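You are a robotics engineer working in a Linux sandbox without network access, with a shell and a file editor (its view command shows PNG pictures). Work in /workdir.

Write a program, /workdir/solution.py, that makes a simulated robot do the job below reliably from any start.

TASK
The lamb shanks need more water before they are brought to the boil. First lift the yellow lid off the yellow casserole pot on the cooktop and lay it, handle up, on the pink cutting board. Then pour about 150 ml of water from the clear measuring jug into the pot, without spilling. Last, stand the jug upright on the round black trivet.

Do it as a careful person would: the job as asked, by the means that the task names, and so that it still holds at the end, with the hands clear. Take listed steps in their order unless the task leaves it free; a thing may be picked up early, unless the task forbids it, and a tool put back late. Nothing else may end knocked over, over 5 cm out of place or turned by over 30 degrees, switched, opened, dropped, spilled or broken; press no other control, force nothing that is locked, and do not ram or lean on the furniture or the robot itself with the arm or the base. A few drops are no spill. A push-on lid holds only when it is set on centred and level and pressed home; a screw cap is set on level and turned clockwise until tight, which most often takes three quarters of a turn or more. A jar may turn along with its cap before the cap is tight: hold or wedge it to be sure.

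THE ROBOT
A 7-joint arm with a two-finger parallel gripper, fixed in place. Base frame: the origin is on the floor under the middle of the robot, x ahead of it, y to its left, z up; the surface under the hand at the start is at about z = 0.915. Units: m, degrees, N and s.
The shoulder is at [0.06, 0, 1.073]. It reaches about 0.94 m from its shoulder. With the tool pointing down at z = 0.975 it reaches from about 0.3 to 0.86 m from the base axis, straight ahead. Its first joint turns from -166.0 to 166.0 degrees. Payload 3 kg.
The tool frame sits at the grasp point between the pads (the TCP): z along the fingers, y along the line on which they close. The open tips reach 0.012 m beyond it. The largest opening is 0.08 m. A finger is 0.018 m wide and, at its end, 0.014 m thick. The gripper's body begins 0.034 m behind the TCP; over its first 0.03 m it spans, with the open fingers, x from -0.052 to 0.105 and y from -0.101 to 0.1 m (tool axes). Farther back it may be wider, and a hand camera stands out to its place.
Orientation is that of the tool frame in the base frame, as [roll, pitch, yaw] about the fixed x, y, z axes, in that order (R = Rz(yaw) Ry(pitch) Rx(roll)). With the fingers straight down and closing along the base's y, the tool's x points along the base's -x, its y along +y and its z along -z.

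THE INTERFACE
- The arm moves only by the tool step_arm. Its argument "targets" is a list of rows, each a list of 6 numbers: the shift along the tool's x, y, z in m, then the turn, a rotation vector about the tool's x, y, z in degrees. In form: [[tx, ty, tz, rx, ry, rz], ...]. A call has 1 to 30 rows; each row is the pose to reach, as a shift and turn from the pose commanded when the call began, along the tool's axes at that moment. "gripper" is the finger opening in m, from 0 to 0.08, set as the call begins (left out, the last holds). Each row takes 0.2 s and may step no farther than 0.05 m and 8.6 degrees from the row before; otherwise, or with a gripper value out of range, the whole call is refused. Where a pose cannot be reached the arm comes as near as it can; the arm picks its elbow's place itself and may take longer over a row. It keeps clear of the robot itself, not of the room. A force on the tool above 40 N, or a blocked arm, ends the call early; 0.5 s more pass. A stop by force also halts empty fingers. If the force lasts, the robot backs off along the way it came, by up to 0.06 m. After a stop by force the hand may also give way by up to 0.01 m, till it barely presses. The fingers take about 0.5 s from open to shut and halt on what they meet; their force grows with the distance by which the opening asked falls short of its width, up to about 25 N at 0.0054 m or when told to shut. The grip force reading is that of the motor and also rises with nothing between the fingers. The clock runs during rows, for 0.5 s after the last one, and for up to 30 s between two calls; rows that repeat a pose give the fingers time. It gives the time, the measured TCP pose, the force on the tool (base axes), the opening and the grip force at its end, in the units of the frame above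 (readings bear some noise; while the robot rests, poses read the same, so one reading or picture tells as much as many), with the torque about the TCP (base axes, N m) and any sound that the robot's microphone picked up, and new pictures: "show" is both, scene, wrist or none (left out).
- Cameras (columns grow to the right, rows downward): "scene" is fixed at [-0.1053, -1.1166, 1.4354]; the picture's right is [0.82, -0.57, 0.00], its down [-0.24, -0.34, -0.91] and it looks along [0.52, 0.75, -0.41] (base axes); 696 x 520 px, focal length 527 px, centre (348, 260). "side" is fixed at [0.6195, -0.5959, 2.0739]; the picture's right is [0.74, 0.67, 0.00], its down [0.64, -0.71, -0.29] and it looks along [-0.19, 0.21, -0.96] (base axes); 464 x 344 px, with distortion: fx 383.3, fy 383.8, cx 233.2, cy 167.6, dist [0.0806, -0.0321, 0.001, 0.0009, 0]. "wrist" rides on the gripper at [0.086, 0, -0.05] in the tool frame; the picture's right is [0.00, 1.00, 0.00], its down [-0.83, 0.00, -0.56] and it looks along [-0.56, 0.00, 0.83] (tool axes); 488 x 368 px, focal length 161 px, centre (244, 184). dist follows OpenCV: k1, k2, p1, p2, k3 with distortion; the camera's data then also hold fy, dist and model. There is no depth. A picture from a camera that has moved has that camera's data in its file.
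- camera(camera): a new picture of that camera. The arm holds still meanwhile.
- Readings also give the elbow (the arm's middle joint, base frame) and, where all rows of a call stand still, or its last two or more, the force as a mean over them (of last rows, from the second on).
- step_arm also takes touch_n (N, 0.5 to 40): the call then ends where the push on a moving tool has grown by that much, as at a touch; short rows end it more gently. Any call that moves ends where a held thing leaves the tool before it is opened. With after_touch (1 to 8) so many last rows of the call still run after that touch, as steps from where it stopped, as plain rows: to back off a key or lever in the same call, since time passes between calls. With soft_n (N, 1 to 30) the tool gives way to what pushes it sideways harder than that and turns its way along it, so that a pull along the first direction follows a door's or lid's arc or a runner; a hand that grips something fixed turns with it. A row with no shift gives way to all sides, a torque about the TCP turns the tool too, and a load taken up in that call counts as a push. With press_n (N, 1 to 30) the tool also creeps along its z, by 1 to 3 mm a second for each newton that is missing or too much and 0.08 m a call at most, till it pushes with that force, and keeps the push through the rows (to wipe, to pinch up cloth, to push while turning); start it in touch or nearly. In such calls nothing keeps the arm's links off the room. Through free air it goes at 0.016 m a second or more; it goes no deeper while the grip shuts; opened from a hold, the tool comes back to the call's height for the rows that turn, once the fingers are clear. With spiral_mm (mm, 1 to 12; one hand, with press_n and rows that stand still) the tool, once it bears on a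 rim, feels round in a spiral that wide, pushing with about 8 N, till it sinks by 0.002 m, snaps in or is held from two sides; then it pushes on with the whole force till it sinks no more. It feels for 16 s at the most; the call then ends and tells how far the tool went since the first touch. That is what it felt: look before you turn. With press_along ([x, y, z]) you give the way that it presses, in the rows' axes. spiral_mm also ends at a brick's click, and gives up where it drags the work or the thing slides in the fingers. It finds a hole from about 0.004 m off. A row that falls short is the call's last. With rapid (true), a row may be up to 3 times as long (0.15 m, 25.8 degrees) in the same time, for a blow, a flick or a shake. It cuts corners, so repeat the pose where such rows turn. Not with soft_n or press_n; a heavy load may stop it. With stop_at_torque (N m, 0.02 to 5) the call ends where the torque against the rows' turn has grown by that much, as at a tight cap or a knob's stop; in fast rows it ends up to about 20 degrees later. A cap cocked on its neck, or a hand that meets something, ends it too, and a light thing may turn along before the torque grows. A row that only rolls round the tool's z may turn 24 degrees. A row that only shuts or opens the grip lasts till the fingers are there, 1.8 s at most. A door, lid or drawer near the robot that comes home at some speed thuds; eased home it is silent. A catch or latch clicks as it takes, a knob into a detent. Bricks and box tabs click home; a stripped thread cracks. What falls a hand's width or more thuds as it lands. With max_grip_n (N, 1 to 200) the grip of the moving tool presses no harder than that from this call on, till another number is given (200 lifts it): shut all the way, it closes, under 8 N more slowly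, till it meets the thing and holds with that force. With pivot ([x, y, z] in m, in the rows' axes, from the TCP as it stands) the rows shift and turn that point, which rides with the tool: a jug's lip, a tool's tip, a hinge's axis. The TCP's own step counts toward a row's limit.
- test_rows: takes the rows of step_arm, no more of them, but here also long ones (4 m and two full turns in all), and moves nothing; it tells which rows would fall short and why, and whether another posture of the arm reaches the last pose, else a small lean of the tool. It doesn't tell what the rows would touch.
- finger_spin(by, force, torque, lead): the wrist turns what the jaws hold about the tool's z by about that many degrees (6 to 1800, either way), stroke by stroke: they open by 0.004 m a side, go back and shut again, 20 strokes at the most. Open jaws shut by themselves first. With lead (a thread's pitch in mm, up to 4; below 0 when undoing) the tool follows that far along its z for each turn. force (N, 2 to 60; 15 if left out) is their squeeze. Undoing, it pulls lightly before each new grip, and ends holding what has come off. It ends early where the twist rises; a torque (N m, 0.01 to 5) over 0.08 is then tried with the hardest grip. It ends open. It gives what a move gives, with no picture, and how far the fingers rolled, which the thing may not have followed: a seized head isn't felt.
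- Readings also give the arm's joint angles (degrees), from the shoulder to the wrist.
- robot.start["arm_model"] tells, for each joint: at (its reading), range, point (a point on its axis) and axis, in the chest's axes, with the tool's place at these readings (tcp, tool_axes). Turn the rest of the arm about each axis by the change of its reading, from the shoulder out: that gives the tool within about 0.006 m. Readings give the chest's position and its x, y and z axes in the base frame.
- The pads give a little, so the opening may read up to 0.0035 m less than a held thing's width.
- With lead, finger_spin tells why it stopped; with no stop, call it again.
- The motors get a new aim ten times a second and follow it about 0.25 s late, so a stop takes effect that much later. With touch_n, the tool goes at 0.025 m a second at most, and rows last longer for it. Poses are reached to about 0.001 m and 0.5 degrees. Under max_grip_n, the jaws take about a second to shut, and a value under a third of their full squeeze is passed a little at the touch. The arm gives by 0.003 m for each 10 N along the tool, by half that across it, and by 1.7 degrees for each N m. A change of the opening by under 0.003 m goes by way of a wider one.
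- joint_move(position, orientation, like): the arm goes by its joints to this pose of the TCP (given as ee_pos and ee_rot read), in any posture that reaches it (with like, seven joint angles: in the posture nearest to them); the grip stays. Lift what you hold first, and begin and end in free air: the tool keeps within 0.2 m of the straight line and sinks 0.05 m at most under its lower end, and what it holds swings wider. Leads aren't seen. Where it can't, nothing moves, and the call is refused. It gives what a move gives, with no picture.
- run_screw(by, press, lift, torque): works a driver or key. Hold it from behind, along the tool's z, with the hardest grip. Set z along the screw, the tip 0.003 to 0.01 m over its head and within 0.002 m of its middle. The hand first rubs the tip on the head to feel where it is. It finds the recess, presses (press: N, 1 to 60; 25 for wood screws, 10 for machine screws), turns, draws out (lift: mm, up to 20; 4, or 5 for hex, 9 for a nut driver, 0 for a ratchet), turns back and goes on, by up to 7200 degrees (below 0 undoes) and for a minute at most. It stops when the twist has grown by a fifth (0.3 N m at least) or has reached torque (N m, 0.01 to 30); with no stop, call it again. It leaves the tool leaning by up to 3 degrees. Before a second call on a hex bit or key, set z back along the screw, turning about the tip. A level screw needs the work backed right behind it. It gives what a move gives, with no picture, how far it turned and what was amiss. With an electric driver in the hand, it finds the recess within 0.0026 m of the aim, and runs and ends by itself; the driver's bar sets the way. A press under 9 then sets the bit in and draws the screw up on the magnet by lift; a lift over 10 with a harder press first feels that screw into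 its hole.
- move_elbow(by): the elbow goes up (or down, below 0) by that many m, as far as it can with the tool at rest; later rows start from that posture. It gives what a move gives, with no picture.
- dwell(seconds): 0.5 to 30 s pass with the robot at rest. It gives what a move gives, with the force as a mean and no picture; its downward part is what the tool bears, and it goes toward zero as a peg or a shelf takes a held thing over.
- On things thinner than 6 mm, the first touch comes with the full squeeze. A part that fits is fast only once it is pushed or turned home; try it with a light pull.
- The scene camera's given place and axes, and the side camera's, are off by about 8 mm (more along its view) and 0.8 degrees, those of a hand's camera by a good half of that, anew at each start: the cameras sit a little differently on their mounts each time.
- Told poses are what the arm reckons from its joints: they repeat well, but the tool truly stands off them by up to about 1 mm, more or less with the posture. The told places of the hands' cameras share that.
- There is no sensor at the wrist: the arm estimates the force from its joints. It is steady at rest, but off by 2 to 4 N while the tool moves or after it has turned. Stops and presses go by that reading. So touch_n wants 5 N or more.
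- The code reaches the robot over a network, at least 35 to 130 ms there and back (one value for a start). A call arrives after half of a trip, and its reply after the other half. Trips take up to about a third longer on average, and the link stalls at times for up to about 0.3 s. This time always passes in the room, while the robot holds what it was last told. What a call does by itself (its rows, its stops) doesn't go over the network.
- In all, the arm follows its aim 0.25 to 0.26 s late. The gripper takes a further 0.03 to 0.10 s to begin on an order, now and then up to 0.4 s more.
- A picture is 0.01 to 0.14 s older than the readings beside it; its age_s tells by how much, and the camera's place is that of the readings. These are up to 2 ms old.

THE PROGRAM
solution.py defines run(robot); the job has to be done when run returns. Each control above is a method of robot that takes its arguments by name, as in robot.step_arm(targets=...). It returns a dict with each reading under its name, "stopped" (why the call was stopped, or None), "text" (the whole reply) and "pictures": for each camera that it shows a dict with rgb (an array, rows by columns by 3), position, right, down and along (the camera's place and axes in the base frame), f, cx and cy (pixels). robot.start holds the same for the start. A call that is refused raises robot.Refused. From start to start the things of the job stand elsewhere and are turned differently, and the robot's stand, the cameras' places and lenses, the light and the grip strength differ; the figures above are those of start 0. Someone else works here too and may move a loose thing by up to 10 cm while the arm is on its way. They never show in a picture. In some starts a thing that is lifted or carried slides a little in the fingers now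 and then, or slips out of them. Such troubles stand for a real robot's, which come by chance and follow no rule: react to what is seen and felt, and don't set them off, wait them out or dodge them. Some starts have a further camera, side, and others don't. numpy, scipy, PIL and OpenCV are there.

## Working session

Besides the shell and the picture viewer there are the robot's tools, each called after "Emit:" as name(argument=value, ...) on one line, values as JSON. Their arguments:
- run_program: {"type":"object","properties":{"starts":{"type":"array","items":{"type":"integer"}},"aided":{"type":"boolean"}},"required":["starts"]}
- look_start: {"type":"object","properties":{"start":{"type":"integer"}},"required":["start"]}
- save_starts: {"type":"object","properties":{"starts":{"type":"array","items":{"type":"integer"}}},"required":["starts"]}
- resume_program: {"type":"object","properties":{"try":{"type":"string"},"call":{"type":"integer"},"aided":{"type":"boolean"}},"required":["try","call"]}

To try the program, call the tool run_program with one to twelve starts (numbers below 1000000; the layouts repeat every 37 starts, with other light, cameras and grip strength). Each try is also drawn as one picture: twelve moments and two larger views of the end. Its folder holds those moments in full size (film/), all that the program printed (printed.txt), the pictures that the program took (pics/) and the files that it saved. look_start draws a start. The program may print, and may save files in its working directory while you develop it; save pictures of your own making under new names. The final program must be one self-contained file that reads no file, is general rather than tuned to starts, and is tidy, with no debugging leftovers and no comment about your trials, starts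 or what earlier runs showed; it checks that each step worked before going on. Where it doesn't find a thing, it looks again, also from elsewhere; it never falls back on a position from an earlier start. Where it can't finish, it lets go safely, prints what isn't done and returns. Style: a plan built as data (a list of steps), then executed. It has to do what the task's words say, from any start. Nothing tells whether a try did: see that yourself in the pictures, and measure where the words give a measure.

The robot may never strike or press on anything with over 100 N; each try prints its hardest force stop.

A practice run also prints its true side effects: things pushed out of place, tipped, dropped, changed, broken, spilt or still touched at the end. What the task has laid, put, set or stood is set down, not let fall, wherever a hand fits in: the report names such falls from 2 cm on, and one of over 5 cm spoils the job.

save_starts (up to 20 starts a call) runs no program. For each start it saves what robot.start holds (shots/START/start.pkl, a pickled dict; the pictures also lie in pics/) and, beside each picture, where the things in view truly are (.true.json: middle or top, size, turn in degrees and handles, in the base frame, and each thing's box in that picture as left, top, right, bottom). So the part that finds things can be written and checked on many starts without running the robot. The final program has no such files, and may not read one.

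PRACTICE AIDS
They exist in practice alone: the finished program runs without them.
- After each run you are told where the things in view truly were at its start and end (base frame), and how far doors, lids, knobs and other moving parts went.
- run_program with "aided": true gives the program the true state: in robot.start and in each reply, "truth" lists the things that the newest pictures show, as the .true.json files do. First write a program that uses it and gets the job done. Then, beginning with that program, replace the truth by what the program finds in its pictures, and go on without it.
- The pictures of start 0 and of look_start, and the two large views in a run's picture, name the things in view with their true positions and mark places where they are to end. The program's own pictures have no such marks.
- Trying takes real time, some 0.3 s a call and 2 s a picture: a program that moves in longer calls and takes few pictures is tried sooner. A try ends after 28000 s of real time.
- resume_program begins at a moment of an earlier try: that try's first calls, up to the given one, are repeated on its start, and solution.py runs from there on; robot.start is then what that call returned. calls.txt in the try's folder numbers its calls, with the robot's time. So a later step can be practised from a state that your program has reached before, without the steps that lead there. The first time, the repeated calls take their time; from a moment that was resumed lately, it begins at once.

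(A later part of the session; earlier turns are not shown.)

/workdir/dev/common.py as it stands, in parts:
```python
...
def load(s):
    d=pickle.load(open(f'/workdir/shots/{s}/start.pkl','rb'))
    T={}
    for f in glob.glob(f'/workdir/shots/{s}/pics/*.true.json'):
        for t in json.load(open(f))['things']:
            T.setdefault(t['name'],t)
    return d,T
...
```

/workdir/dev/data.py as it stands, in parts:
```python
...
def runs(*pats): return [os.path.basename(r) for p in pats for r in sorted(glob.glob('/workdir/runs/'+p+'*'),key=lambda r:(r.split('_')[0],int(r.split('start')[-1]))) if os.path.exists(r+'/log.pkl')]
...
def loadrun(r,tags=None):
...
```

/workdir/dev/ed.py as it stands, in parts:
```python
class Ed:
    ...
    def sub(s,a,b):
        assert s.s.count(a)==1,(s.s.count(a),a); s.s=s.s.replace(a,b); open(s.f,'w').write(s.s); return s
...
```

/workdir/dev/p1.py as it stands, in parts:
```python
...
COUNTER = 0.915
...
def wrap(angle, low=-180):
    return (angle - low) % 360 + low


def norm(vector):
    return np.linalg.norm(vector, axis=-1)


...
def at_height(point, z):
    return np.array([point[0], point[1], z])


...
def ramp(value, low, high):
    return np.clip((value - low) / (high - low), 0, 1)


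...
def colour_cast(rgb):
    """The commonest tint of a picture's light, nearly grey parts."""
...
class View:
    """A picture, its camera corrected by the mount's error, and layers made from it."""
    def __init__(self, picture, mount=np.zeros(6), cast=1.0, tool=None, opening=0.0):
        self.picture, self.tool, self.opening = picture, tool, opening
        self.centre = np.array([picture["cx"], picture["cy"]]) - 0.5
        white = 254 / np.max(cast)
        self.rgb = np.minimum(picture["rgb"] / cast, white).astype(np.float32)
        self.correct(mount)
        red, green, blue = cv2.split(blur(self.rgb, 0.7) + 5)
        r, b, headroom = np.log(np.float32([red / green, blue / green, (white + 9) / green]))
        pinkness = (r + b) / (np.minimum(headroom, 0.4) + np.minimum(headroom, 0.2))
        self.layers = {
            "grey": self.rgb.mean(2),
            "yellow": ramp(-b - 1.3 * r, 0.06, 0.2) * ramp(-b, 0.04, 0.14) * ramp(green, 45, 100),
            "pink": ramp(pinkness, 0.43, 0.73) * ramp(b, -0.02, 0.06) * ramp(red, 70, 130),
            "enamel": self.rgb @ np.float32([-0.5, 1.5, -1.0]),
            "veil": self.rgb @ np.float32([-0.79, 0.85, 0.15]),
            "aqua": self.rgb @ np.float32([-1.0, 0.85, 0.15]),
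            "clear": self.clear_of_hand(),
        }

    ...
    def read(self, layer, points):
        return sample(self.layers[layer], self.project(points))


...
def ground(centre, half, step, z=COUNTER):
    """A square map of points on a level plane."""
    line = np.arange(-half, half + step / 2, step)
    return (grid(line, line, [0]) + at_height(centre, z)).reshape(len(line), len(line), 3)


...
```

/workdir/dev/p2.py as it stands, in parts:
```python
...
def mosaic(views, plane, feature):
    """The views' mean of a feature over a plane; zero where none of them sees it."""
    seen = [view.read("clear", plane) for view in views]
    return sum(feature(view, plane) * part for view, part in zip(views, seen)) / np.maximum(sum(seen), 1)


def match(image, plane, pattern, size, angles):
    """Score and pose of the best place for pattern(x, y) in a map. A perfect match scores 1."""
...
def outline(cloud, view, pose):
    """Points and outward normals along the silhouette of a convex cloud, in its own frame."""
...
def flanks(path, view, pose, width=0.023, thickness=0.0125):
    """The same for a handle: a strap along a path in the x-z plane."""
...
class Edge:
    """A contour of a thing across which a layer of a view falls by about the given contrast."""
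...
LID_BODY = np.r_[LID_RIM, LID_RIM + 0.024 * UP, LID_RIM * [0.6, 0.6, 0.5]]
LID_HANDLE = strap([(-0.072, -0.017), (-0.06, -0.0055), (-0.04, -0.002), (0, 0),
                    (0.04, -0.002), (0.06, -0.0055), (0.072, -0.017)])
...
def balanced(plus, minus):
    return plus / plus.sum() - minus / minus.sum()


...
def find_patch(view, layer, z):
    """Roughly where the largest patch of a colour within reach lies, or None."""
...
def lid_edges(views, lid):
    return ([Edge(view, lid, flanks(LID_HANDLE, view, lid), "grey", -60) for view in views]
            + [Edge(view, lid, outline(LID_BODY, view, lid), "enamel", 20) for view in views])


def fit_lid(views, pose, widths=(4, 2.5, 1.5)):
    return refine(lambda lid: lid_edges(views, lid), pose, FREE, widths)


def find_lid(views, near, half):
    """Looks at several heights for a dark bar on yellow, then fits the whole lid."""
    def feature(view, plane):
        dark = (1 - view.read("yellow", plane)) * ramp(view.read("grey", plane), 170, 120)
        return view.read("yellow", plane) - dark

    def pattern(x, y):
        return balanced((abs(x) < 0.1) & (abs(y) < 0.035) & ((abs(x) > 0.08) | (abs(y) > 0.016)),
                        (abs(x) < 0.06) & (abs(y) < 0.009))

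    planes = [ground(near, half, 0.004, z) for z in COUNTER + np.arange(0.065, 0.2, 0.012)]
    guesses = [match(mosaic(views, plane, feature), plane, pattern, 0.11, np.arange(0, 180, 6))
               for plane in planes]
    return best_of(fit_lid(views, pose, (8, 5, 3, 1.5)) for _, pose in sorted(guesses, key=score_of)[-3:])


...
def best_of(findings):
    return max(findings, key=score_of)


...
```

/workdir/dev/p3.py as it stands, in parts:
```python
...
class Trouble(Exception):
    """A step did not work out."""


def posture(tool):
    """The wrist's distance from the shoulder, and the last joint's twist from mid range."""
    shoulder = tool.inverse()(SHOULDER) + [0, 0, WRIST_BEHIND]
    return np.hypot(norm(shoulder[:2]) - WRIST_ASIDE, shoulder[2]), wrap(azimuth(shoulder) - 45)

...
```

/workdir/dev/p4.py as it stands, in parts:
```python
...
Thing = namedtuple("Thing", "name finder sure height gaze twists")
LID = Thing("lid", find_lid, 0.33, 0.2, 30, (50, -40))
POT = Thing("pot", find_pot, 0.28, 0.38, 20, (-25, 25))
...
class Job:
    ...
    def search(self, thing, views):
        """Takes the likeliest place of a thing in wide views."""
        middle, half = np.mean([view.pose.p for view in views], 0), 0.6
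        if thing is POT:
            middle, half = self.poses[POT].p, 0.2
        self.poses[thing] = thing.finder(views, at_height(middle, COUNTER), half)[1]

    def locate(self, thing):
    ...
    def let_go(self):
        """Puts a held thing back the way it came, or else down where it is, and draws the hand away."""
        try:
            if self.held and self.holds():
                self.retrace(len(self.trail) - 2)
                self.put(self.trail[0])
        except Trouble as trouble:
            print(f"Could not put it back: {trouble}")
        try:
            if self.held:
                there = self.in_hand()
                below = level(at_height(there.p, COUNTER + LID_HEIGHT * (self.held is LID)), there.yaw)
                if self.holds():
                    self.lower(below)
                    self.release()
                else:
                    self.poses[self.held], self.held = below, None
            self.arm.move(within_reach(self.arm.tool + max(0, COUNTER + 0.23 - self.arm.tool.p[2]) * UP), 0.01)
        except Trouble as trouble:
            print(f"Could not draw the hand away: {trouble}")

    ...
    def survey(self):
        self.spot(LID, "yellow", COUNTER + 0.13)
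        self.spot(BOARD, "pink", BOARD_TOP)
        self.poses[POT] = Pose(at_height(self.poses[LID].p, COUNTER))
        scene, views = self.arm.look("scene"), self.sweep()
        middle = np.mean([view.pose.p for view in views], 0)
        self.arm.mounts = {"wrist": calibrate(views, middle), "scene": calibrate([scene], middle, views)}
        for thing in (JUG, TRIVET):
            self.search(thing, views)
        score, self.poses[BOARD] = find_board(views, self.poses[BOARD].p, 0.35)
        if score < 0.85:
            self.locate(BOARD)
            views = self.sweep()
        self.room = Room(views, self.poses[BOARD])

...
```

```bash
cd /workdir/dev && ls; ls ../runs | cut -d_ -f1 | uniq -c | tr '\n' ' '; cat ed.py; cat scores.py
```

```text
aided1.py
brief.sh
build.sh
cal0.npy
calib.py
common.py
data.py
dump.py
e1.py
e2.py
ed.py
film.py
film0.py
force.py
g1.py
g2.py
g3.py
g4.py
hand.py
kin.py
lib0.py
logw.py
p1.py
p2.py
p3.py
p3_upright.bak
p4.py
p4_upright.bak
scores.py
shift.py
t1.py
t10.py
t11.py
t12.py
t13.py
t14.py
t15.py
t16.py
t17.py
t18.py
t19.py
t2.py
t20.py
t21.py
t22.py
t23.py
t24.py
t25.py
t26.py
t3.py
t30.py
t31.py
t4.py
t5.py
t6.py
t7.py
t8.py
t9.py
v1.py
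v2.py
v3.py
      1 003       1 004       1 005       1 006       4 007       1 008       1 009      12 010       1 011       1 012      12 013       3 014       8 015       4 016      12 017       6 018       1 019       1 020       1 021       1 022       1 023       1 024       1 025       1 026       1 027       1 028       1 029       1 030       1 031       8 032       6 036 class Ed:
    def __init__(s,f): s.f='/workdir/dev/'+f; s.s=open(s.f).read()
    def sub(s,a,b):
        assert s.s.count(a)==1,(s.s.count(a),a); s.s=s.s.replace(a,b); open(s.f,'w').write(s.s); return s
    def cut(s,a,b,new):
        i=s.s.index(a); j=s.s.index(b,i+1); s.s=s.s[:i]+new+s.s[j:]; open(s.f,'w').write(s.s); return s
import sys,glob,re,collections
D=collections.defaultdict(list)
for p in sys.argv[1:]:
    for f in glob.glob(f'/workdir/runs/{p}_*/printed.txt'):
        for l in open(f):
            w=l.split()
            if w and w[0]=='@' and w[3]!='calibrate': D[w[2]+' '+w[3]].append((round(float(w[4]),2),int(f.split('start')[1].split('/')[0])))
for k,v in D.items(): v.sort(); print('%-46s n=%d med %.2f low'%(k,len(v),v[len(v)//2][0]),' '.join('%.2f@%d'%x for x in v[:3]))
```

```bash
cd /workdir/dev && cat > t32.py <<'E'
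from data import *
import data
old_find=find_lid; old_edges=lid_edges
def new_edges(views, lid):
    return ([Edge(view, lid, flanks(LID_HANDLE, view, lid), "grey", -60) for view in views]
            + [Edge(view, lid, outline(LID_BODY, view, lid), "glaze", 20) for view in views])
def new_find(views, near, half):
    def feature(view, plane):
        light=np.maximum(view.read("yellow", plane),0.8*view.read("glare", plane))
        return light - (1 - light) * ramp(view.read("grey", plane), 200, 140)
    def pattern(x, y):
        return balanced((abs(x) < 0.1) & (abs(y) < 0.035) & ((abs(x) > 0.08) | (abs(y) > 0.016)),
                        (abs(x) < 0.06) & (abs(y) < 0.009))
    planes = [ground(near, half, 0.004, z) for z in COUNTER + np.arange(0.065, 0.2, 0.012)]
    guesses = [match(mosaic(views, plane, feature), plane, pattern, 0.11, np.arange(0, 180, 6))
               for plane in planes]
    return best_of(fit_lid(views, pose, (8, 5, 3, 1.5)) for _, pose in sorted(guesses, key=score_of)[-3:])
gain=float(sys.argv[1])
for r in runs(*sys.argv[2:]):
    V=[v for v in loadrun(r,['pick_up_lid.locate','check_lid.locate'])]
    for pair in (V[:2],V[-2:]):
        for k,v in enumerate(pair):
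            cast=colour_cast(v.picture['rgb']) if 0 else None
        L=pickle.load(open(f'/workdir/runs/{r}/log.pkl','rb')); cast=colour_cast(L[0][1]['pictures']['wrist']['rgb'])
        P=[]
        for v in pair:
            pic=dict(v.picture); pic['rgb']=np.minimum(pic['rgb']*gain,254)
            w=View(pic,np.load(f'/tmp/mount_{r}.npy'),cast,v.tool,v.opening); white=254/cast.max()
            w.layers['glare']=ramp(w.rgb.min(2),white-45,white-15).astype(np.float32)
            w.layers['glaze']=(w.layers['enamel']+25*w.layers['glare']).astype(np.float32); P.append(w)
        t=np.array(pair[0].K['lid']['handles'][0]); out=''
        for f,e in ((old_find,old_edges),(new_find,new_edges)):
            data.lid_edges=e
            s,p=f(P,t+[.04,-.04,0],.26); out+=' | %.2f %s yaw %5.1f tilt %4.1f'%(s,np.round((p.p-t)*1000),wrap(2*(p.yaw-pair[0].K['lid']['yaw']))/2,p.tilt-pair[0].K['lid']['tilt'])
        print(r,pair[0].tag[:5],out,flush=True)
E
(python3 t32.py 1 036 032 > /tmp/o1 &  python3 t32.py 1.35 036 032 > /tmp/o2; wait); cat /tmp/o1; echo; cat /tmp/o2
```

```text
036_start5009 pick_  | 0.47 [ 1. -1.  3.] yaw   0.5 tilt  0.2 | 0.47 [ 0. -1.  3.] yaw   0.4 tilt  0.1
036_start5009 check  | 0.51 [-3. -2.  2.] yaw  -0.6 tilt  0.9 | 0.51 [-3. -2.  2.] yaw  -0.6 tilt  0.9
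036_start5027 pick_  | 0.50 [-4. -2.  4.] yaw   0.8 tilt -0.1 | 0.52 [-3. -1.  4.] yaw   0.6 tilt -0.4
036_start5027 check  | 0.55 [-4.  2.  1.] yaw  -0.2 tilt  1.7 | 0.55 [-4.  2.  1.] yaw  -0.2 tilt  1.6
036_start5038 pick_  | 0.49 [-1. -1.  4.] yaw   0.5 tilt -0.4 | 0.50 [-1. -0.  4.] yaw   0.4 tilt -0.6
036_start5038 check  | 0.50 [-1.  3.  3.] yaw  -0.6 tilt  1.4 | 0.50 [-1.  3.  2.] yaw  -0.6 tilt  1.5
036_start5047 pick_  | 0.46 [-3. -4.  3.] yaw   1.4 tilt  0.9 | 0.50 [-2. -2.  2.] yaw   0.8 tilt  0.0
036_start5047 check  | 0.59 [-2.  0.  1.] yaw   0.0 tilt  0.9 | 0.60 [-2. -0.  1.] yaw   0.0 tilt  0.6
036_start5056 pick_  | 0.49 [-1. -1.  2.] yaw   0.7 tilt  0.3 | 0.51 [-1. -0.  2.] yaw   0.6 tilt  0.0
036_start5056 check  | 0.54 [-0.  3.  2.] yaw  -0.3 tilt  1.2 | 0.53 [-0.  3.  1.] yaw  -0.4 tilt  1.2
036_start5059 pick_  | 0.10 [ 227. -302.  -52.] yaw  88.6 tilt 10.9 | 0.40 [-1. -5.  2.] yaw   1.0 tilt  1.3
036_start5059 pick_  | 0.06 [ 286.  125. -115.] yaw -48.1 tilt -1.9 | 0.04 [ 264. -194.   -3.] yaw  -9.0 tilt -0.4
032_start38 pick_  | 0.51 [-2. -1.  3.] yaw   1.1 tilt  0.1 | 0.53 [-2. -1.  3.] yaw   1.0 tilt -0.1
032_start38 check  | 0.53 [-1.  3.  1.] yaw  -0.2 tilt  0.9 | 0.53 [-1.  3.  1.] yaw  -0.3 tilt  1.1
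032_start39 pick_  | 0.43 [-1. -1.  2.] yaw   0.9 tilt -0.1 | 0.43 [-1. -1.  2.] yaw   1.0 tilt -0.1
032_start39 check  | 0.47 [-3.  2.  2.] yaw  -0.6 tilt  1.5 | 0.47 [-3.  2.  2.] yaw  -0.6 tilt  1.5
032_start60 pick_  | 0.49 [-3. -3.  3.] yaw   1.1 tilt  0.7 | 0.52 [-2. -2.  2.] yaw   0.8 tilt  0.0
032_start60 check  | 0.56 [-1. -1.  2.] yaw  -0.2 tilt  0.3 | 0.56 [-1. -1.  2.] yaw  -0.2 tilt  0.4
032_start62 pick_  | 0.42 [ 0. -0.  1.] yaw   0.3 tilt  0.3 | 0.46 [-4. -4.  4.] yaw   1.1 tilt  0.3
032_start62 check  | 0.58 [-0. -1.  1.] yaw  -0.3 tilt  0.6 | 0.59 [-0. -1.  1.] yaw  -0.3 tilt  0.6
032_start63 pick_  | 0.53 [-1.  1.  3.] yaw   0.3 tilt -0.5 | 0.53 [-1.  1.  3.] yaw   0.3 tilt -0.5
032_start63 check  | 0.48 [-0.  1.  1.] yaw  -0.4 tilt  0.8 | 0.48 [-0.  1.  1.] yaw  -0.4 tilt  0.7
032_start64 pick_  | 0.51 [-1. -3.  1.] yaw   0.8 tilt  0.5 | 0.51 [-1. -3.  1.] yaw   0.8 tilt  0.5
032_start64 check  | 0.51 [-2. -2.  1.] yaw   0.8 tilt  1.0 | 0.51 [-2. -2.  1.] yaw   0.8 tilt  0.9
032_start65 pick_  | 0.48 [ 1. -2.  2.] yaw   0.7 tilt -0.0 | 0.48 [ 1. -2.  2.] yaw   0.6 tilt -0.0
032_start65 check  | 0.51 [-4. -1.  1.] yaw  -0.3 tilt  1.7 | 0.51 [-4. -1.  1.] yaw  -0.3 tilt  1.6
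032_start66 pick_  | 0.49 [-0.  1.  2.] yaw   0.5 tilt -0.6 | 0.49 [-0.  1.  2.] yaw   0.5 tilt -0.6
032_start66 check  | 0.50 [-1.  3.  2.] yaw  -0.6 tilt  1.0 | 0.50 [-1.  3.  2.] yaw  -0.6 tilt  0.8

036_start5009 pick_  | 0.47 [ 1. -3.  4.] yaw   0.3 tilt -0.4 | 0.49 [ 0. -2.  3.] yaw   0.4 tilt -0.4
036_start5009 check  | 0.57 [-3. -2.  2.] yaw  -0.5 tilt  0.8 | 0.58 [-3. -2.  2.] yaw  -0.6 tilt  0.9
036_start5027 pick_  | 0.42 [-6. -1.  7.] yaw   0.8 tilt -0.9 | 0.45 [-5. -0.  6.] yaw   0.6 tilt -0.8
036_start5027 check  | 0.54 [-5.  3.  3.] yaw  -0.2 tilt  1.8 | 0.56 [-5.  3.  2.] yaw  -0.2 tilt  2.0
036_start5038 pick_  | 0.42 [-3.  0.  6.] yaw   0.8 tilt -1.1 | 0.44 [-3. -1.  5.] yaw   0.7 tilt -0.6
036_start5038 check  | 0.57 [-1.  3.  2.] yaw  -0.3 tilt  1.2 | 0.57 [-1.  3.  2.] yaw  -0.3 tilt  1.1
036_start5047 pick_  | 0.37 [-3. -1.  4.] yaw   1.9 tilt -0.5 | 0.42 [-4. -3.  4.] yaw   1.4 tilt  0.2
036_start5047 check  | 0.55 [-3.  0.  1.] yaw   0.1 tilt  0.4 | 0.60 [-3.  0.  1.] yaw   0.0 tilt  0.7
036_start5056 pick_  | 0.39 [-2.  1.  5.] yaw   0.2 tilt -1.1 | 0.42 [-3. -1.  4.] yaw   0.9 tilt -0.1
036_start5056 check  | 0.57 [0. 3. 1.] yaw  -0.1 tilt  1.1 | 0.59 [-0.  3.  2.] yaw  -0.5 tilt  1.1
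036_start5059 pick_  | 0.14 [ 188. -272.  -28.] yaw -72.5 tilt  1.8 | 0.19 [ 238. -286.  -49.] yaw -83.6 tilt  8.1
036_start5059 pick_  | 0.07 [ 286.  118. -112.] yaw -47.3 tilt -1.2 | 0.07 [ 244. -242.   -2.] yaw -41.9 tilt -5.2
032_start38 pick_  | 0.43 [0. 1. 2.] yaw   0.1 tilt  1.2 | 0.44 [-1.  1.  2.] yaw   0.3 tilt -0.5
032_start38 check  | 0.60 [-1.  2.  1.] yaw  -0.1 tilt  0.8 | 0.60 [-1.  3.  1.] yaw  -0.2 tilt  1.0
032_start39 pick_  | 0.44 [-3. -2.  3.] yaw   1.7 tilt  0.4 | 0.46 [-2. -1.  3.] yaw   1.4 tilt  0.1
032_start39 check  | 0.54 [-3.  2.  2.] yaw  -0.6 tilt  1.5 | 0.54 [-3.  2.  2.] yaw  -0.6 tilt  1.4
032_start60 pick_  | 0.39 [-4. -1.  5.] yaw   1.4 tilt -1.2 | 0.42 [-5. -3.  5.] yaw   1.2 tilt  0.1
032_start60 check  | 0.60 [-2. -1.  2.] yaw  -0.1 tilt  0.5 | 0.62 [-1. -1.  2.] yaw  -0.1 tilt  0.4
032_start62 pick_  | 0.11 [ 14. 203. -74.] yaw -52.0 tilt 14.3 | 0.36 [-5. -3.  6.] yaw   1.3 tilt -0.0
032_start62 check  | 0.46 [-1. -2.  4.] yaw  -1.5 tilt  0.4 | 0.54 [-1. -0.  3.] yaw  -0.9 tilt  0.6
032_start63 pick_  | 0.54 [-3. -1.  3.] yaw   0.7 tilt -0.2 | 0.55 [-2. -0.  3.] yaw   0.6 tilt -0.3
032_start63 check  | 0.55 [-0.  1.  1.] yaw  -0.4 tilt  0.9 | 0.55 [-0.  1.  1.] yaw  -0.4 tilt  0.9
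032_start64 pick_  | 0.51 [-0. -5.  2.] yaw   1.1 tilt  1.4 | 0.52 [-1. -4.  2.] yaw   1.0 tilt  1.1
032_start64 check  | 0.58 [-2. -2.  1.] yaw   0.8 tilt  1.0 | 0.57 [-2. -2.  1.] yaw   0.8 tilt  0.9
032_start65 pick_  | 0.45 [ 1. -4.  4.] yaw   1.1 tilt -0.0 | 0.47 [ 1. -3.  3.] yaw   1.0 tilt -0.2
032_start65 check  | 0.57 [-4. -1.  1.] yaw  -0.2 tilt  1.7 | 0.57 [-4. -1.  1.] yaw  -0.2 tilt  1.6
032_start66 pick_  | 0.50 [-2.  0.  4.] yaw   0.7 tilt -0.5 | 0.51 [-2.  1.  3.] yaw   0.7 tilt -0.5
032_start66 check  | 0.56 [-1.  3.  2.] yaw  -0.6 tilt  0.8 | 0.57 [-1.  3.  2.] yaw  -0.7 tilt  1.0
```

```bash
cd /workdir/dev && cat common.py | head -30; cat > t33.py <<'E'
from data import *
import json
E={z:[] for z in (.13,.11,.10,.09,.08)}
for s in sorted(os.listdir('/workdir/shots'),key=int):
    st=pickle.load(open(f'/workdir/shots/{s}/start.pkl','rb')); pic=st['pictures']['scene']
    T=json.load(open(glob.glob(f'/workdir/shots/{s}/pics/*scene.true.json')[0]))
    T=T if isinstance(T,list) else T['things']
    t=[x for x in T if x['name']=='casserole lid']
    if not t: print(s,'hidden'); continue
    v=View(pic,cast=colour_cast(pic['rgb']))
    for z in E:
        p=find_patch(v,'yellow',COUNTER+z)
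        if p is None: print(s,z,'none')
        else: E[z].append((p-t[0]['centre'])[:2])
for z,e in E.items(): e=np.array(e); print(z,len(e),np.median(e,0),np.percentile(norm(e),[50,90,100]))
E
python3 t33.py
```

```text
import pickle, json, glob, numpy as np, cv2, os
def load(s):
    d=pickle.load(open(f'/workdir/shots/{s}/start.pkl','rb'))
    T={}
    for f in glob.glob(f'/workdir/shots/{s}/pics/*.true.json'):
        for t in json.load(open(f))['things']:
            T.setdefault(t['name'],t)
    return d,T
def starts():
    return sorted(int(x) for x in os.listdir('/workdir/shots'))
def montage(ims,cols,path,scale=1.0,labels=None):
    ims=[cv2.resize(np.ascontiguousarray(i),None,fx=scale,fy=scale,interpolation=cv2.INTER_AREA if scale<1 else cv2.INTER_CUBIC) for i in ims]
    h=max(i.shape[0] for i in ims); w=max(i.shape[1] for i in ims)
    rows=(len(ims)+cols-1)//cols
    M=np.zeros((rows*h,cols*w,3),np.uint8)
    for k,i in enumerate(ims):
        if i.ndim==2: i=np.dstack([i]*3)
        i=np.ascontiguousarray(i)
        if labels is not None: cv2.putText(i,str(labels[k]),(3,16),0,0.55,(255,0,0),2)
        M[k//cols*h:k//cols*h+i.shape[0],k%cols*w:k%cols*w+i.shape[1]]=i
    cv2.imwrite(path,M[...,::-1])
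def proj(c,P):
    P=np.atleast_2d(P)-np.asarray(c['position'])
    x=P@np.asarray(c['right']); y=P@np.asarray(c['down']); z=P@np.asarray(c['along'])
    x=x/z;y=y/z
    if 'dist' in c:
        k1,k2,p1,p2,k3=c['dist']; r=x*x+y*y; g=1+k1*r+k2*r*r+k3*r**3
        x,y=x*g+2*p1*x*y+p2*(r+2*x*x), y*g+p1*(r+2*y*y)+2*p2*x*y
    return np.stack([c['cx']+c['f']*x,c['cy']+c.get('fy',c['f'])*y],-1)
def crop(c,P,half,size=400):
0.13 100 [-0.031 -0.016] [0.046 0.099 0.155]
0.11 100 [-0.015  0.005] [0.033 0.066 0.208]
0.1 100 [-0.008  0.015] [0.033 0.071 0.259]
0.09 100 [0.    0.027] [0.042 0.097 0.312]
0.08 100 [0.01  0.039] [0.055 0.137 0.364]
```

```bash
cd /workdir/dev && python3 - <<'E'
from ed import Ed
Ed('p1.py').sub('''        self.layers = {
            "grey": self.rgb.mean(2),''','''        enamel, glare = self.rgb @ np.float32([-0.5, 1.5, -1.0]), ramp(self.rgb.min(2) - white, -45, -15)
        self.layers = {
            "grey": self.rgb.mean(2),
            "glare": glare,''').sub('''            "enamel": self.rgb @ np.float32([-0.5, 1.5, -1.0]),
''','''            "enamel": enamel,
            "enamel or glare": enamel + 25 * glare,
''').sub('white = 254 / np.max(cast)','white = float(254 / np.max(cast))')
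Ed('p2.py').sub('outline(LID_BODY, view, lid), "enamel", 20)','outline(LID_BODY, view, lid), "enamel or glare", 20)').sub('''        dark = (1 - view.read("yellow", plane)) * ramp(view.read("grey", plane), 170, 120)
        return view.read("yellow", plane) - dark
''','''        light = np.maximum(view.read("yellow", plane), 0.8 * view.read("glare", plane))
        return light - (1 - light) * ramp(view.read("grey", plane), 200, 140)
''').sub('for a dark bar on yellow, then','for a dark bar on yellow or on glare, then')
Ed('p4.py').sub('''        self.poses[thing] = thing.finder(views, at_height(middle, COUNTER), half)[1]
''','''        score, pose = thing.finder(views, at_height(middle, COUNTER), half)
        if score > 0.7 * thing.sure or thing not in self.poses:
            self.poses[thing] = pose
''').sub('COUNTER + 0.13)','COUNTER + 0.12)').sub('find_lid, 0.33, 0.2, 30','find_lid, 0.33, 0.21, 30')
E
grep -B8 -A12 'Could not' ../runs/036_start5047/printed.txt | cut -c1-250; echo;  grep -B8 -A6 'Could not pick' ../runs/032_start60/printed.txt | cut -c1-250; echo; grep -E 'lid' ../runs/036_start5009/printed.txt | cut -c1-220
```

```text
# 60 pick_up_jug.take t 96.3 [0.2884, -0.4105, 1.2543] [179.8, -0.2, -105.9] F [0.9, -1.5, -2.0] w 0.0801 0.0 q [-37, -17, -20, 109, -6, 87, -130]   
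# 61 pick_up_jug.take t 100.4 [0.3133, -0.3253, 1.1237] [-176.0, 0.0, 136.3] F [-1.2, -0.7, -0.2] w 0.0801 0.0 q [-53, -26, 3, 138, -3, 68, -6]   
# 62 pick_up_jug.take t 101.8 [0.3114, -0.3267, 1.0883] [-176.0, 0.0, 136.3] F [-0.4, -1.3, -0.6] w 0.028 0.0 q [-53, -25, 2, 142, -3, 62, -6]   
@ 63 pick_up_jug.take fit_jug 0.5949 [ 0.2707 -0.3702  0.9162] y-101.7 t0.0  0.0s
# 64 pick_up_jug.take t 105.0 [0.3096, -0.3296, 1.0326] [-176.0, 0.0, 136.3] F [0.1, -0.1, 0.7] w 0.028 0.1 q [-53, -21, 2, 147, -4, 54, -6]   
# 65 pick_up_jug.take t 106.4 [0.3094, -0.3297, 1.0327] [-176.1, 0.1, 136.3] F [-1.3, -0.1, 0.7] w 0.0028 33.3 q [-53, -21, 2, 147, -4, 54, -6]   
# 66 pick_up_jug.take t 109.8 [0.2653, -0.3765, 1.0771] [157.3, -0.2, 136.6] F [-1.7, 0.4, -4.9] w 0.0028 33.6 q [-52, -16, -16, 134, 17, 72, -31]   
# 67 pick_up_jug.take t 111.8 [0.2639, -0.3766, 1.1108] [156.7, 0.1, 136.1] F [-0.3, 0.3, -0.5] w 0.0 26.5 q [-52, -17, -16, 131, 17, 76, -29] stopped in row 5: the held thing left the tool; the commanded pose is now the measured one  
Could not pick up the jug: stopped in row 5: the held thing left the tool; the commanded pose is now the measured one
# 68 let_go t 113.2 [0.2636, -0.3766, 1.1456] [156.8, 0.1, 136.1] F [0.4, -0.4, 0.3] w 0.0 27.0 q [-52, -18, -16, 127, 16, 81, -28]   
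# 69 pick_up_jug.locate t 115.9 [0.3069, -0.3452, 1.1378] [-180.0, -12.0, 74.3] F [-2.7, 0.0, 0.7] w 0.0798 0.1 q [-58, -19, 0, 128, 9, 80, 45]   
# 71 pick_up_jug.locate t 119.3 [0.2204, -0.3925, 1.138] [179.9, -12.1, 163.5] F [-0.7, 0.5, -0.7] w 0.0798 0.0 q [-53, -19, -9, 128, -12, 80, -42]   
# 73 pick_up_jug.locate t 123.8 [0.2825, -0.415, 1.1385] [-179.8, -12.4, -73.5] F [1.9, -1.3, -1.8] w 0.0798 0.1 q [-32, -25, -26, 135, -17, 57, -155]   
@ 74 pick_up_jug.locate find_jug 0.6665 [ 0.2793 -0.3672  0.9162] y-94.2 t0.0  0.4s
@ 74 pick_up_jug.gauge find_water 0.6395 294 ML 294 0.1s
# 75 pick_up_jug.take t 129.3 [0.3165, -0.3167, 1.1236] [-176.1, -0.3, 143.8] F [0.5, 1.1, 0.0] w 0.0798 0.0 q [-50, -27, 1, 138, -4, 68, -12]   
# 76 pick_up_jug.take t 130.7 [0.3149, -0.3178, 1.0881] [-176.1, -0.3, 143.8] F [0.2, 1.0, -0.2] w 0.0276 0.1 q [-52, -26, 2, 143, -3, 63, -12]   
@ 77 pick_up_jug.take fit_jug 0.5995 [ 0.2794 -0.3668  0.9162] y-94.2 t0.0  0.0s
# 78 pick_up_jug.take t 133.9 [0.3133, -0.3216, 1.0332] [-176.2, 0.1, 143.8] F [-0.1, -0.4, -0.8] w 0.0276 0.0 q [-52, -22, 1, 148, -4, 53, -12]   
# 79 pick_up_jug.take t 135.3 [0.3132, -0.3216, 1.0332] [-175.9, 0.2, 143.8] F [0.3, -0.3, 0.0] w 0.0028 34.2 q [-52, -22, 1, 148, -4, 53, -12]   
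# 80 pick_up_jug.take t 138.8 [0.2741, -0.374, 1.077] [157.1, 0.3, 144.0] F [-0.8, -1.5, -4.0] w 0.0028 33.7 q [-51, -14, -16, 132, 17, 74, -37]   

# 68 pick_up_jug.take t 102.2 [0.3578, -0.3635, 1.2556] [-179.7, -0.2, -95.4] F [0.5, 0.2, 2.7] w 0.08 0.1 q [-34, -16, -14, 109, -4, 87, -132]   
# 69 pick_up_jug.take t 103.9 [0.3379, -0.4225, 1.1224] [-176.2, 0.0, -74.6] F [0.7, 0.2, 2.3] w 0.08 0.1 q [-33, -11, -23, 122, -1, 66, -161]   
# 70 pick_up_jug.take t 105.3 [0.3405, -0.4227, 1.0873] [-176.2, 0.0, -74.1] F [1.4, -0.4, 2.4] w 0.028 0.0 q [-33, -9, -24, 126, 0, 61, -162]   
@ 71 pick_up_jug.take fit_jug 0.6373 [ 0.399  -0.4058  0.9158] y47.6 t0.0  0.0s
# 72 pick_up_jug.take t 108.3 [0.3449, -0.4213, 1.0333] [-175.9, 0.1, -74.4] F [-1.4, 0.8, 1.0] w 0.028 0.0 q [-32, -5, -24, 130, 2, 53, -164]   
# 73 pick_up_jug.take t 109.7 [0.3452, -0.4214, 1.0333] [-175.8, 0.2, -74.6] F [-0.1, 0.4, 1.1] w 0.0028 44.3 q [-32, -5, -24, 130, 2, 53, -164]   
# 74 pick_up_jug.take t 113.3 [0.4066, -0.404, 1.076] [156.9, 0.0, -74.0] F [-1.1, -1.4, -5.9] w 0.0028 44.1 q [-26, 4, -17, 112, -19, 77, -143]   
# 75 pick_up_jug.take t 115.3 [0.4067, -0.4041, 1.1105] [157.0, -0.2, -74.5] F [-0.4, -1.4, -1.5] w 0.0 33.4 q [-26, 3, -17, 109, -19, 82, -143] stopped in row 5: the held thing left the tool; the commanded pose is now the measured one  
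Could not pick up the jug: stopped in row 5: the held thing left the tool; the commanded pose is now the measured one
# 76 let_go t 116.7 [0.4062, -0.4043, 1.1453] [157.1, -0.2, -74.5] F [-1.0, -0.8, -2.2] w 0.0 33.8 q [-26, 2, -16, 105, -19, 86, -145]   
# 77 pick_up_jug.locate t 123.0 [0.4342, -0.3678, 1.1382] [-179.9, -12.3, 82.4] F [-0.9, 4.0, -3.8] w 0.08 0.0 q [-26, -2, -21, 109, 9, 80, 48]   
# 79 pick_up_jug.locate t 126.7 [0.3633, -0.4284, 1.1382] [-179.7, -12.1, 178.3] F [0.0, 2.0, -2.3] w 0.08 0.1 q [-28, -2, -23, 109, -10, 80, -47]   
# 81 pick_up_jug.locate t 131.1 [0.4282, -0.4415, 1.1383] [180.0, -12.0, -61.7] F [-1.1, 0.6, -0.5] w 0.08 0.1 q [-22, -4, -26, 116, -6, 56, -165]   
@ 82 pick_up_jug.locate find_jug 0.6761 [ 0.3842 -0.4107  0.9167] y53.9 t0.0  0.4s
@ 82 pick_up_jug.gauge find_water 0.5877 291 ML 291 0.1s

# 19 pick_up_lid.locate t 23.1 [0.3516, 0.6434, 1.1886] [-180.0, -4.2, -69.3] F [-3.4, -3.3, -0.3] w 0.0801 0.0 q [67, 37, 0, 46, -3, 99, -45]   
# 21 pick_up_lid.locate t 26.3 [0.2936, 0.664, 1.1899] [-179.8, -3.9, -145.3] F [-1.7, -1.1, 0.0] w 0.0801 0.1 q [73, 37, -6, 47, 6, 100, 34]   
@ 22 pick_up_lid.locate find_lid 0.4693 [0.2135 0.7287 1.0935] y151.5 t8.1  0.6s
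# 23 pick_up_lid.locate t 30.0 [0.2207, 0.6567, 1.2372] [179.9, -3.7, -77.1] F [-3.9, -2.7, -0.7] w 0.0801 0.1 q [77, 32, 0, 47, -1, 104, -26]   
# 25 pick_up_lid.locate t 33.2 [0.1678, 0.6721, 1.2384] [-179.8, -4.2, -153.6] F [-1.0, -2.1, -1.1] w 0.0801 0.1 q [83, 33, -6, 46, 7, 104, 53]   
@ 26 pick_up_lid.locate find_lid 0.493 [0.2117 0.7282 1.0941] y151.3 t7.3  0.7s
# 27 pick_up_lid.take t 38.6 [0.2594, 0.7104, 1.156] [173.3, 34.3, -32.0] F [-3.5, -3.8, -1.7] w 0.0801 0.0 q [59, 39, 11, 55, 28, 88, -84]   
# 28 pick_up_lid.take t 40.0 [0.2394, 0.7165, 1.1282] [172.7, 34.2, -32.3] F [-3.3, -4.1, 0.1] w 0.04 0.1 q [60, 38, 12, 61, 28, 84, -84]   
@ 29 pick_up_lid.take fit_lid 0.5051 [0.2089 0.7322 1.095 ] y-28.4 t8.1  0.0s
# 30 pick_up_lid.take t 43.2 [0.2106, 0.7281, 1.0828] [172.7, 34.2, -32.3] F [1.0, -0.6, -1.0] w 0.04 0.2 q [64, 38, 10, 67, 30, 77, -86]   
# 31 pick_up_lid.take t 44.6 [0.2112, 0.7281, 1.0821] [172.8, 33.7, -32.3] F [2.2, -0.4, -1.5] w 0.022 44.0 q [64, 38, 10, 67, 29, 77, -86]   
# 32 pick_up_lid.take t 45.7 [0.2089, 0.728, 1.0861] [173.2, 34.2, -32.1] F [-0.2, -0.4, -17.7] w 0.022 43.6 q [64, 37, 10, 68, 30, 76, -86]   
# 33 pick_up_lid.take t 47.5 [0.2119, 0.7273, 1.129] [172.7, 34.3, -32.5] F [-0.1, -1.4, -17.1] w 0.022 44.5 q [63, 37, 11, 62, 29, 82, -82]   
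@ 34 pick_up_lid.check_grip find_slip 0.181 [0.2126 0.7276 1.1345] y-28.6 t6.5 SLIP 6 -2 0.2s
# 35 lay_lid.convey t 49.1 [0.2125, 0.7279, 1.1636] [180.0, 30.1, -28.8] F [-0.3, -0.3, -16.8] w 0.022 43.7 q [65, 33, 10, 62, 25, 79, -82]   
# 36 lay_lid.convey t 51.4 [0.1876, 0.6067, 1.163] [-179.8, 29.8, -28.8] F [0.3, -0.1, -17.1] w 0.022 43.8 q [60, 7, 11, 100, 30, 70, -90]   
@ 37 lay_lid.has_moved find_board 0.9802 [0.5437 0.7189 0.929 ] y64.0 t0.0  0.1s
# 38 lay_lid.convey t 58.4 [0.4034, 0.5158, 1.1636] [179.9, 29.9, -156.2] F [0.7, 3.9, -15.8] w 0.022 43.4 q [45, -2, 14, 116, -24, 44, 49]   
# 39 lay_lid.convey t 59.1 [0.4035, 0.5168, 1.1639] [179.9, 29.9, -156.1] F [1.7, 3.4, -16.0] w 0.022 44.1 q [45, -2, 14, 116, -24, 44, 49]   
# 40 lay_lid.convey t 62.6 [0.5218, 0.6948, 1.1636] [-179.7, 30.0, -155.5] F [2.8, 3.4, -15.4] w 0.022 43.5 q [56, 45, 8, 46, -25, 65, 42]   
@ 41 lay_lid.has_moved find_board 0.9679 [0.5407 0.7219 0.929 ] y64.0 t0.0  0.1s
@ 42 lay_lid.check_grip find_slip 0.0788 [0.5196 0.6938 1.1588] y-155.6 t12.0 SLIP 16 12 0.2s
# 43 lay_lid.lower t 69.6 [0.537, 0.7184, 1.0206] [-179.7, 30.1, -156.0] F [-0.8, -0.8, -14.4] w 0.022 44.0 q [56, 54, 6, 51, -27, 52, 47]   
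# 44 lay_lid.lower t 70.6 [0.539, 0.7198, 1.0103] [179.7, 29.9, -156.3] F [-0.2, 0.0, -17.0] w 0.022 43.9 q [56, 56, 6, 50, -27, 52, 47]   
# 45 lay_lid.lower t 73.5 [0.538, 0.7196, 0.9882] [-179.9, 29.8, -156.0] F [-2.1, -1.8, -9.3] w 0.022 44.1 q [56, 56, 5, 52, -27, 50, 48] stopped in row 12: the force on the tool changed by as much as was asked; the comm
# 46 lay_lid.release t 75.8 [0.5386, 0.7201, 0.9881] [179.9, 30.0, -156.0] F [0.3, 0.1, 1.9] w 0.0697 0.0 q [56, 57, 5, 52, -27, 49, 48]   
# 47 lay_lid.release t 77.5 [0.5139, 0.7091, 1.0345] [-180.0, 30.0, -156.0] F [1.1, 0.5, -1.9] w 0.0697 0.0 q [57, 47, 5, 61, -28, 50, 50]   
# 48 check_lid.locate t 80.9 [0.4853, 0.5901, 1.1439] [-179.9, -3.7, -79.9] F [-2.3, -0.8, -0.4] w 0.0796 0.1 q [42, 42, 26, 48, -19, 96, -39]   
# 50 check_lid.locate t 84.1 [0.4411, 0.6173, 1.1436] [-179.8, -4.2, -158.1] F [0.9, -0.5, 0.3] w 0.0796 0.0 q [49, 42, 17, 46, -9, 96, 40]   
@ 51 check_lid.locate find_lid 0.5086 [0.536  0.7181 0.999 ] y23.5 t0.8  0.6s
```

```bash
cd /workdir/dev && python3 - <<'E'
from ed import Ed
Ed('p4.py').sub('''        except Trouble as trouble:
            print(f"Could not {step.aim}''','''        except (Trouble, *FAILED_FITS) as trouble:
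            print(f"Could not {step.aim}''')
Ed('p3.py').sub('''    """A step did not work out."""

''','''    """A step did not work out."""


# What a fit may raise when a picture holds too little of its thing.
FAILED_FITS = (ValueError, LookupError, cv2.error)

''')
E
cat build.sh; cat dump.py; cat force.py; sh build.sh logw.py
```

```text
cd /workdir/dev; python3 - "$@" <<'F'
import sys
s='\n\n\n'.join(open(f'p{i}.py').read().strip('\n') for i in (1,2,3,4))+'\n'
for x in sys.argv[1:]: s+=open(x).read()
open('/workdir/solution.py','w').write(s)
F


def _dump(job):
    job.pick_up_jug(); pot=job.poses[POT]
    job.carry(level(at_height(pot.p - 0.27 * heading(bearing(pot.p)), JUG_CARRY), pouring(pot, 0, 0).yaw), pouring(pot,55,.24))
    lip=pouring(pot,55,.24)(JUG_LIP); y=pouring(pot,0,0).yaw
    job.arm.follow([level(lip,y,t)*Pose(-JUG_LIP)*job.grip for t in np.r_[np.arange(57,100,2),[100]*12]])
    raise RuntimeError('dumped')
PLAN.append(Step('dump',_dump,0))


_cg=Job.check_grip
def check_grip(self,regrip=True):
    _cg(self,regrip)
    import sys
    k=(sys._getframe(1).f_code.co_name,self.held.name)
    if k in _FORCE: _FORCE.remove(k); raise Trouble('FORCED regrip')
_FORCE=[('take','lid'),('bring_over_pot','jug'),('pour','jug')]
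Job.check_grip=check_grip
```

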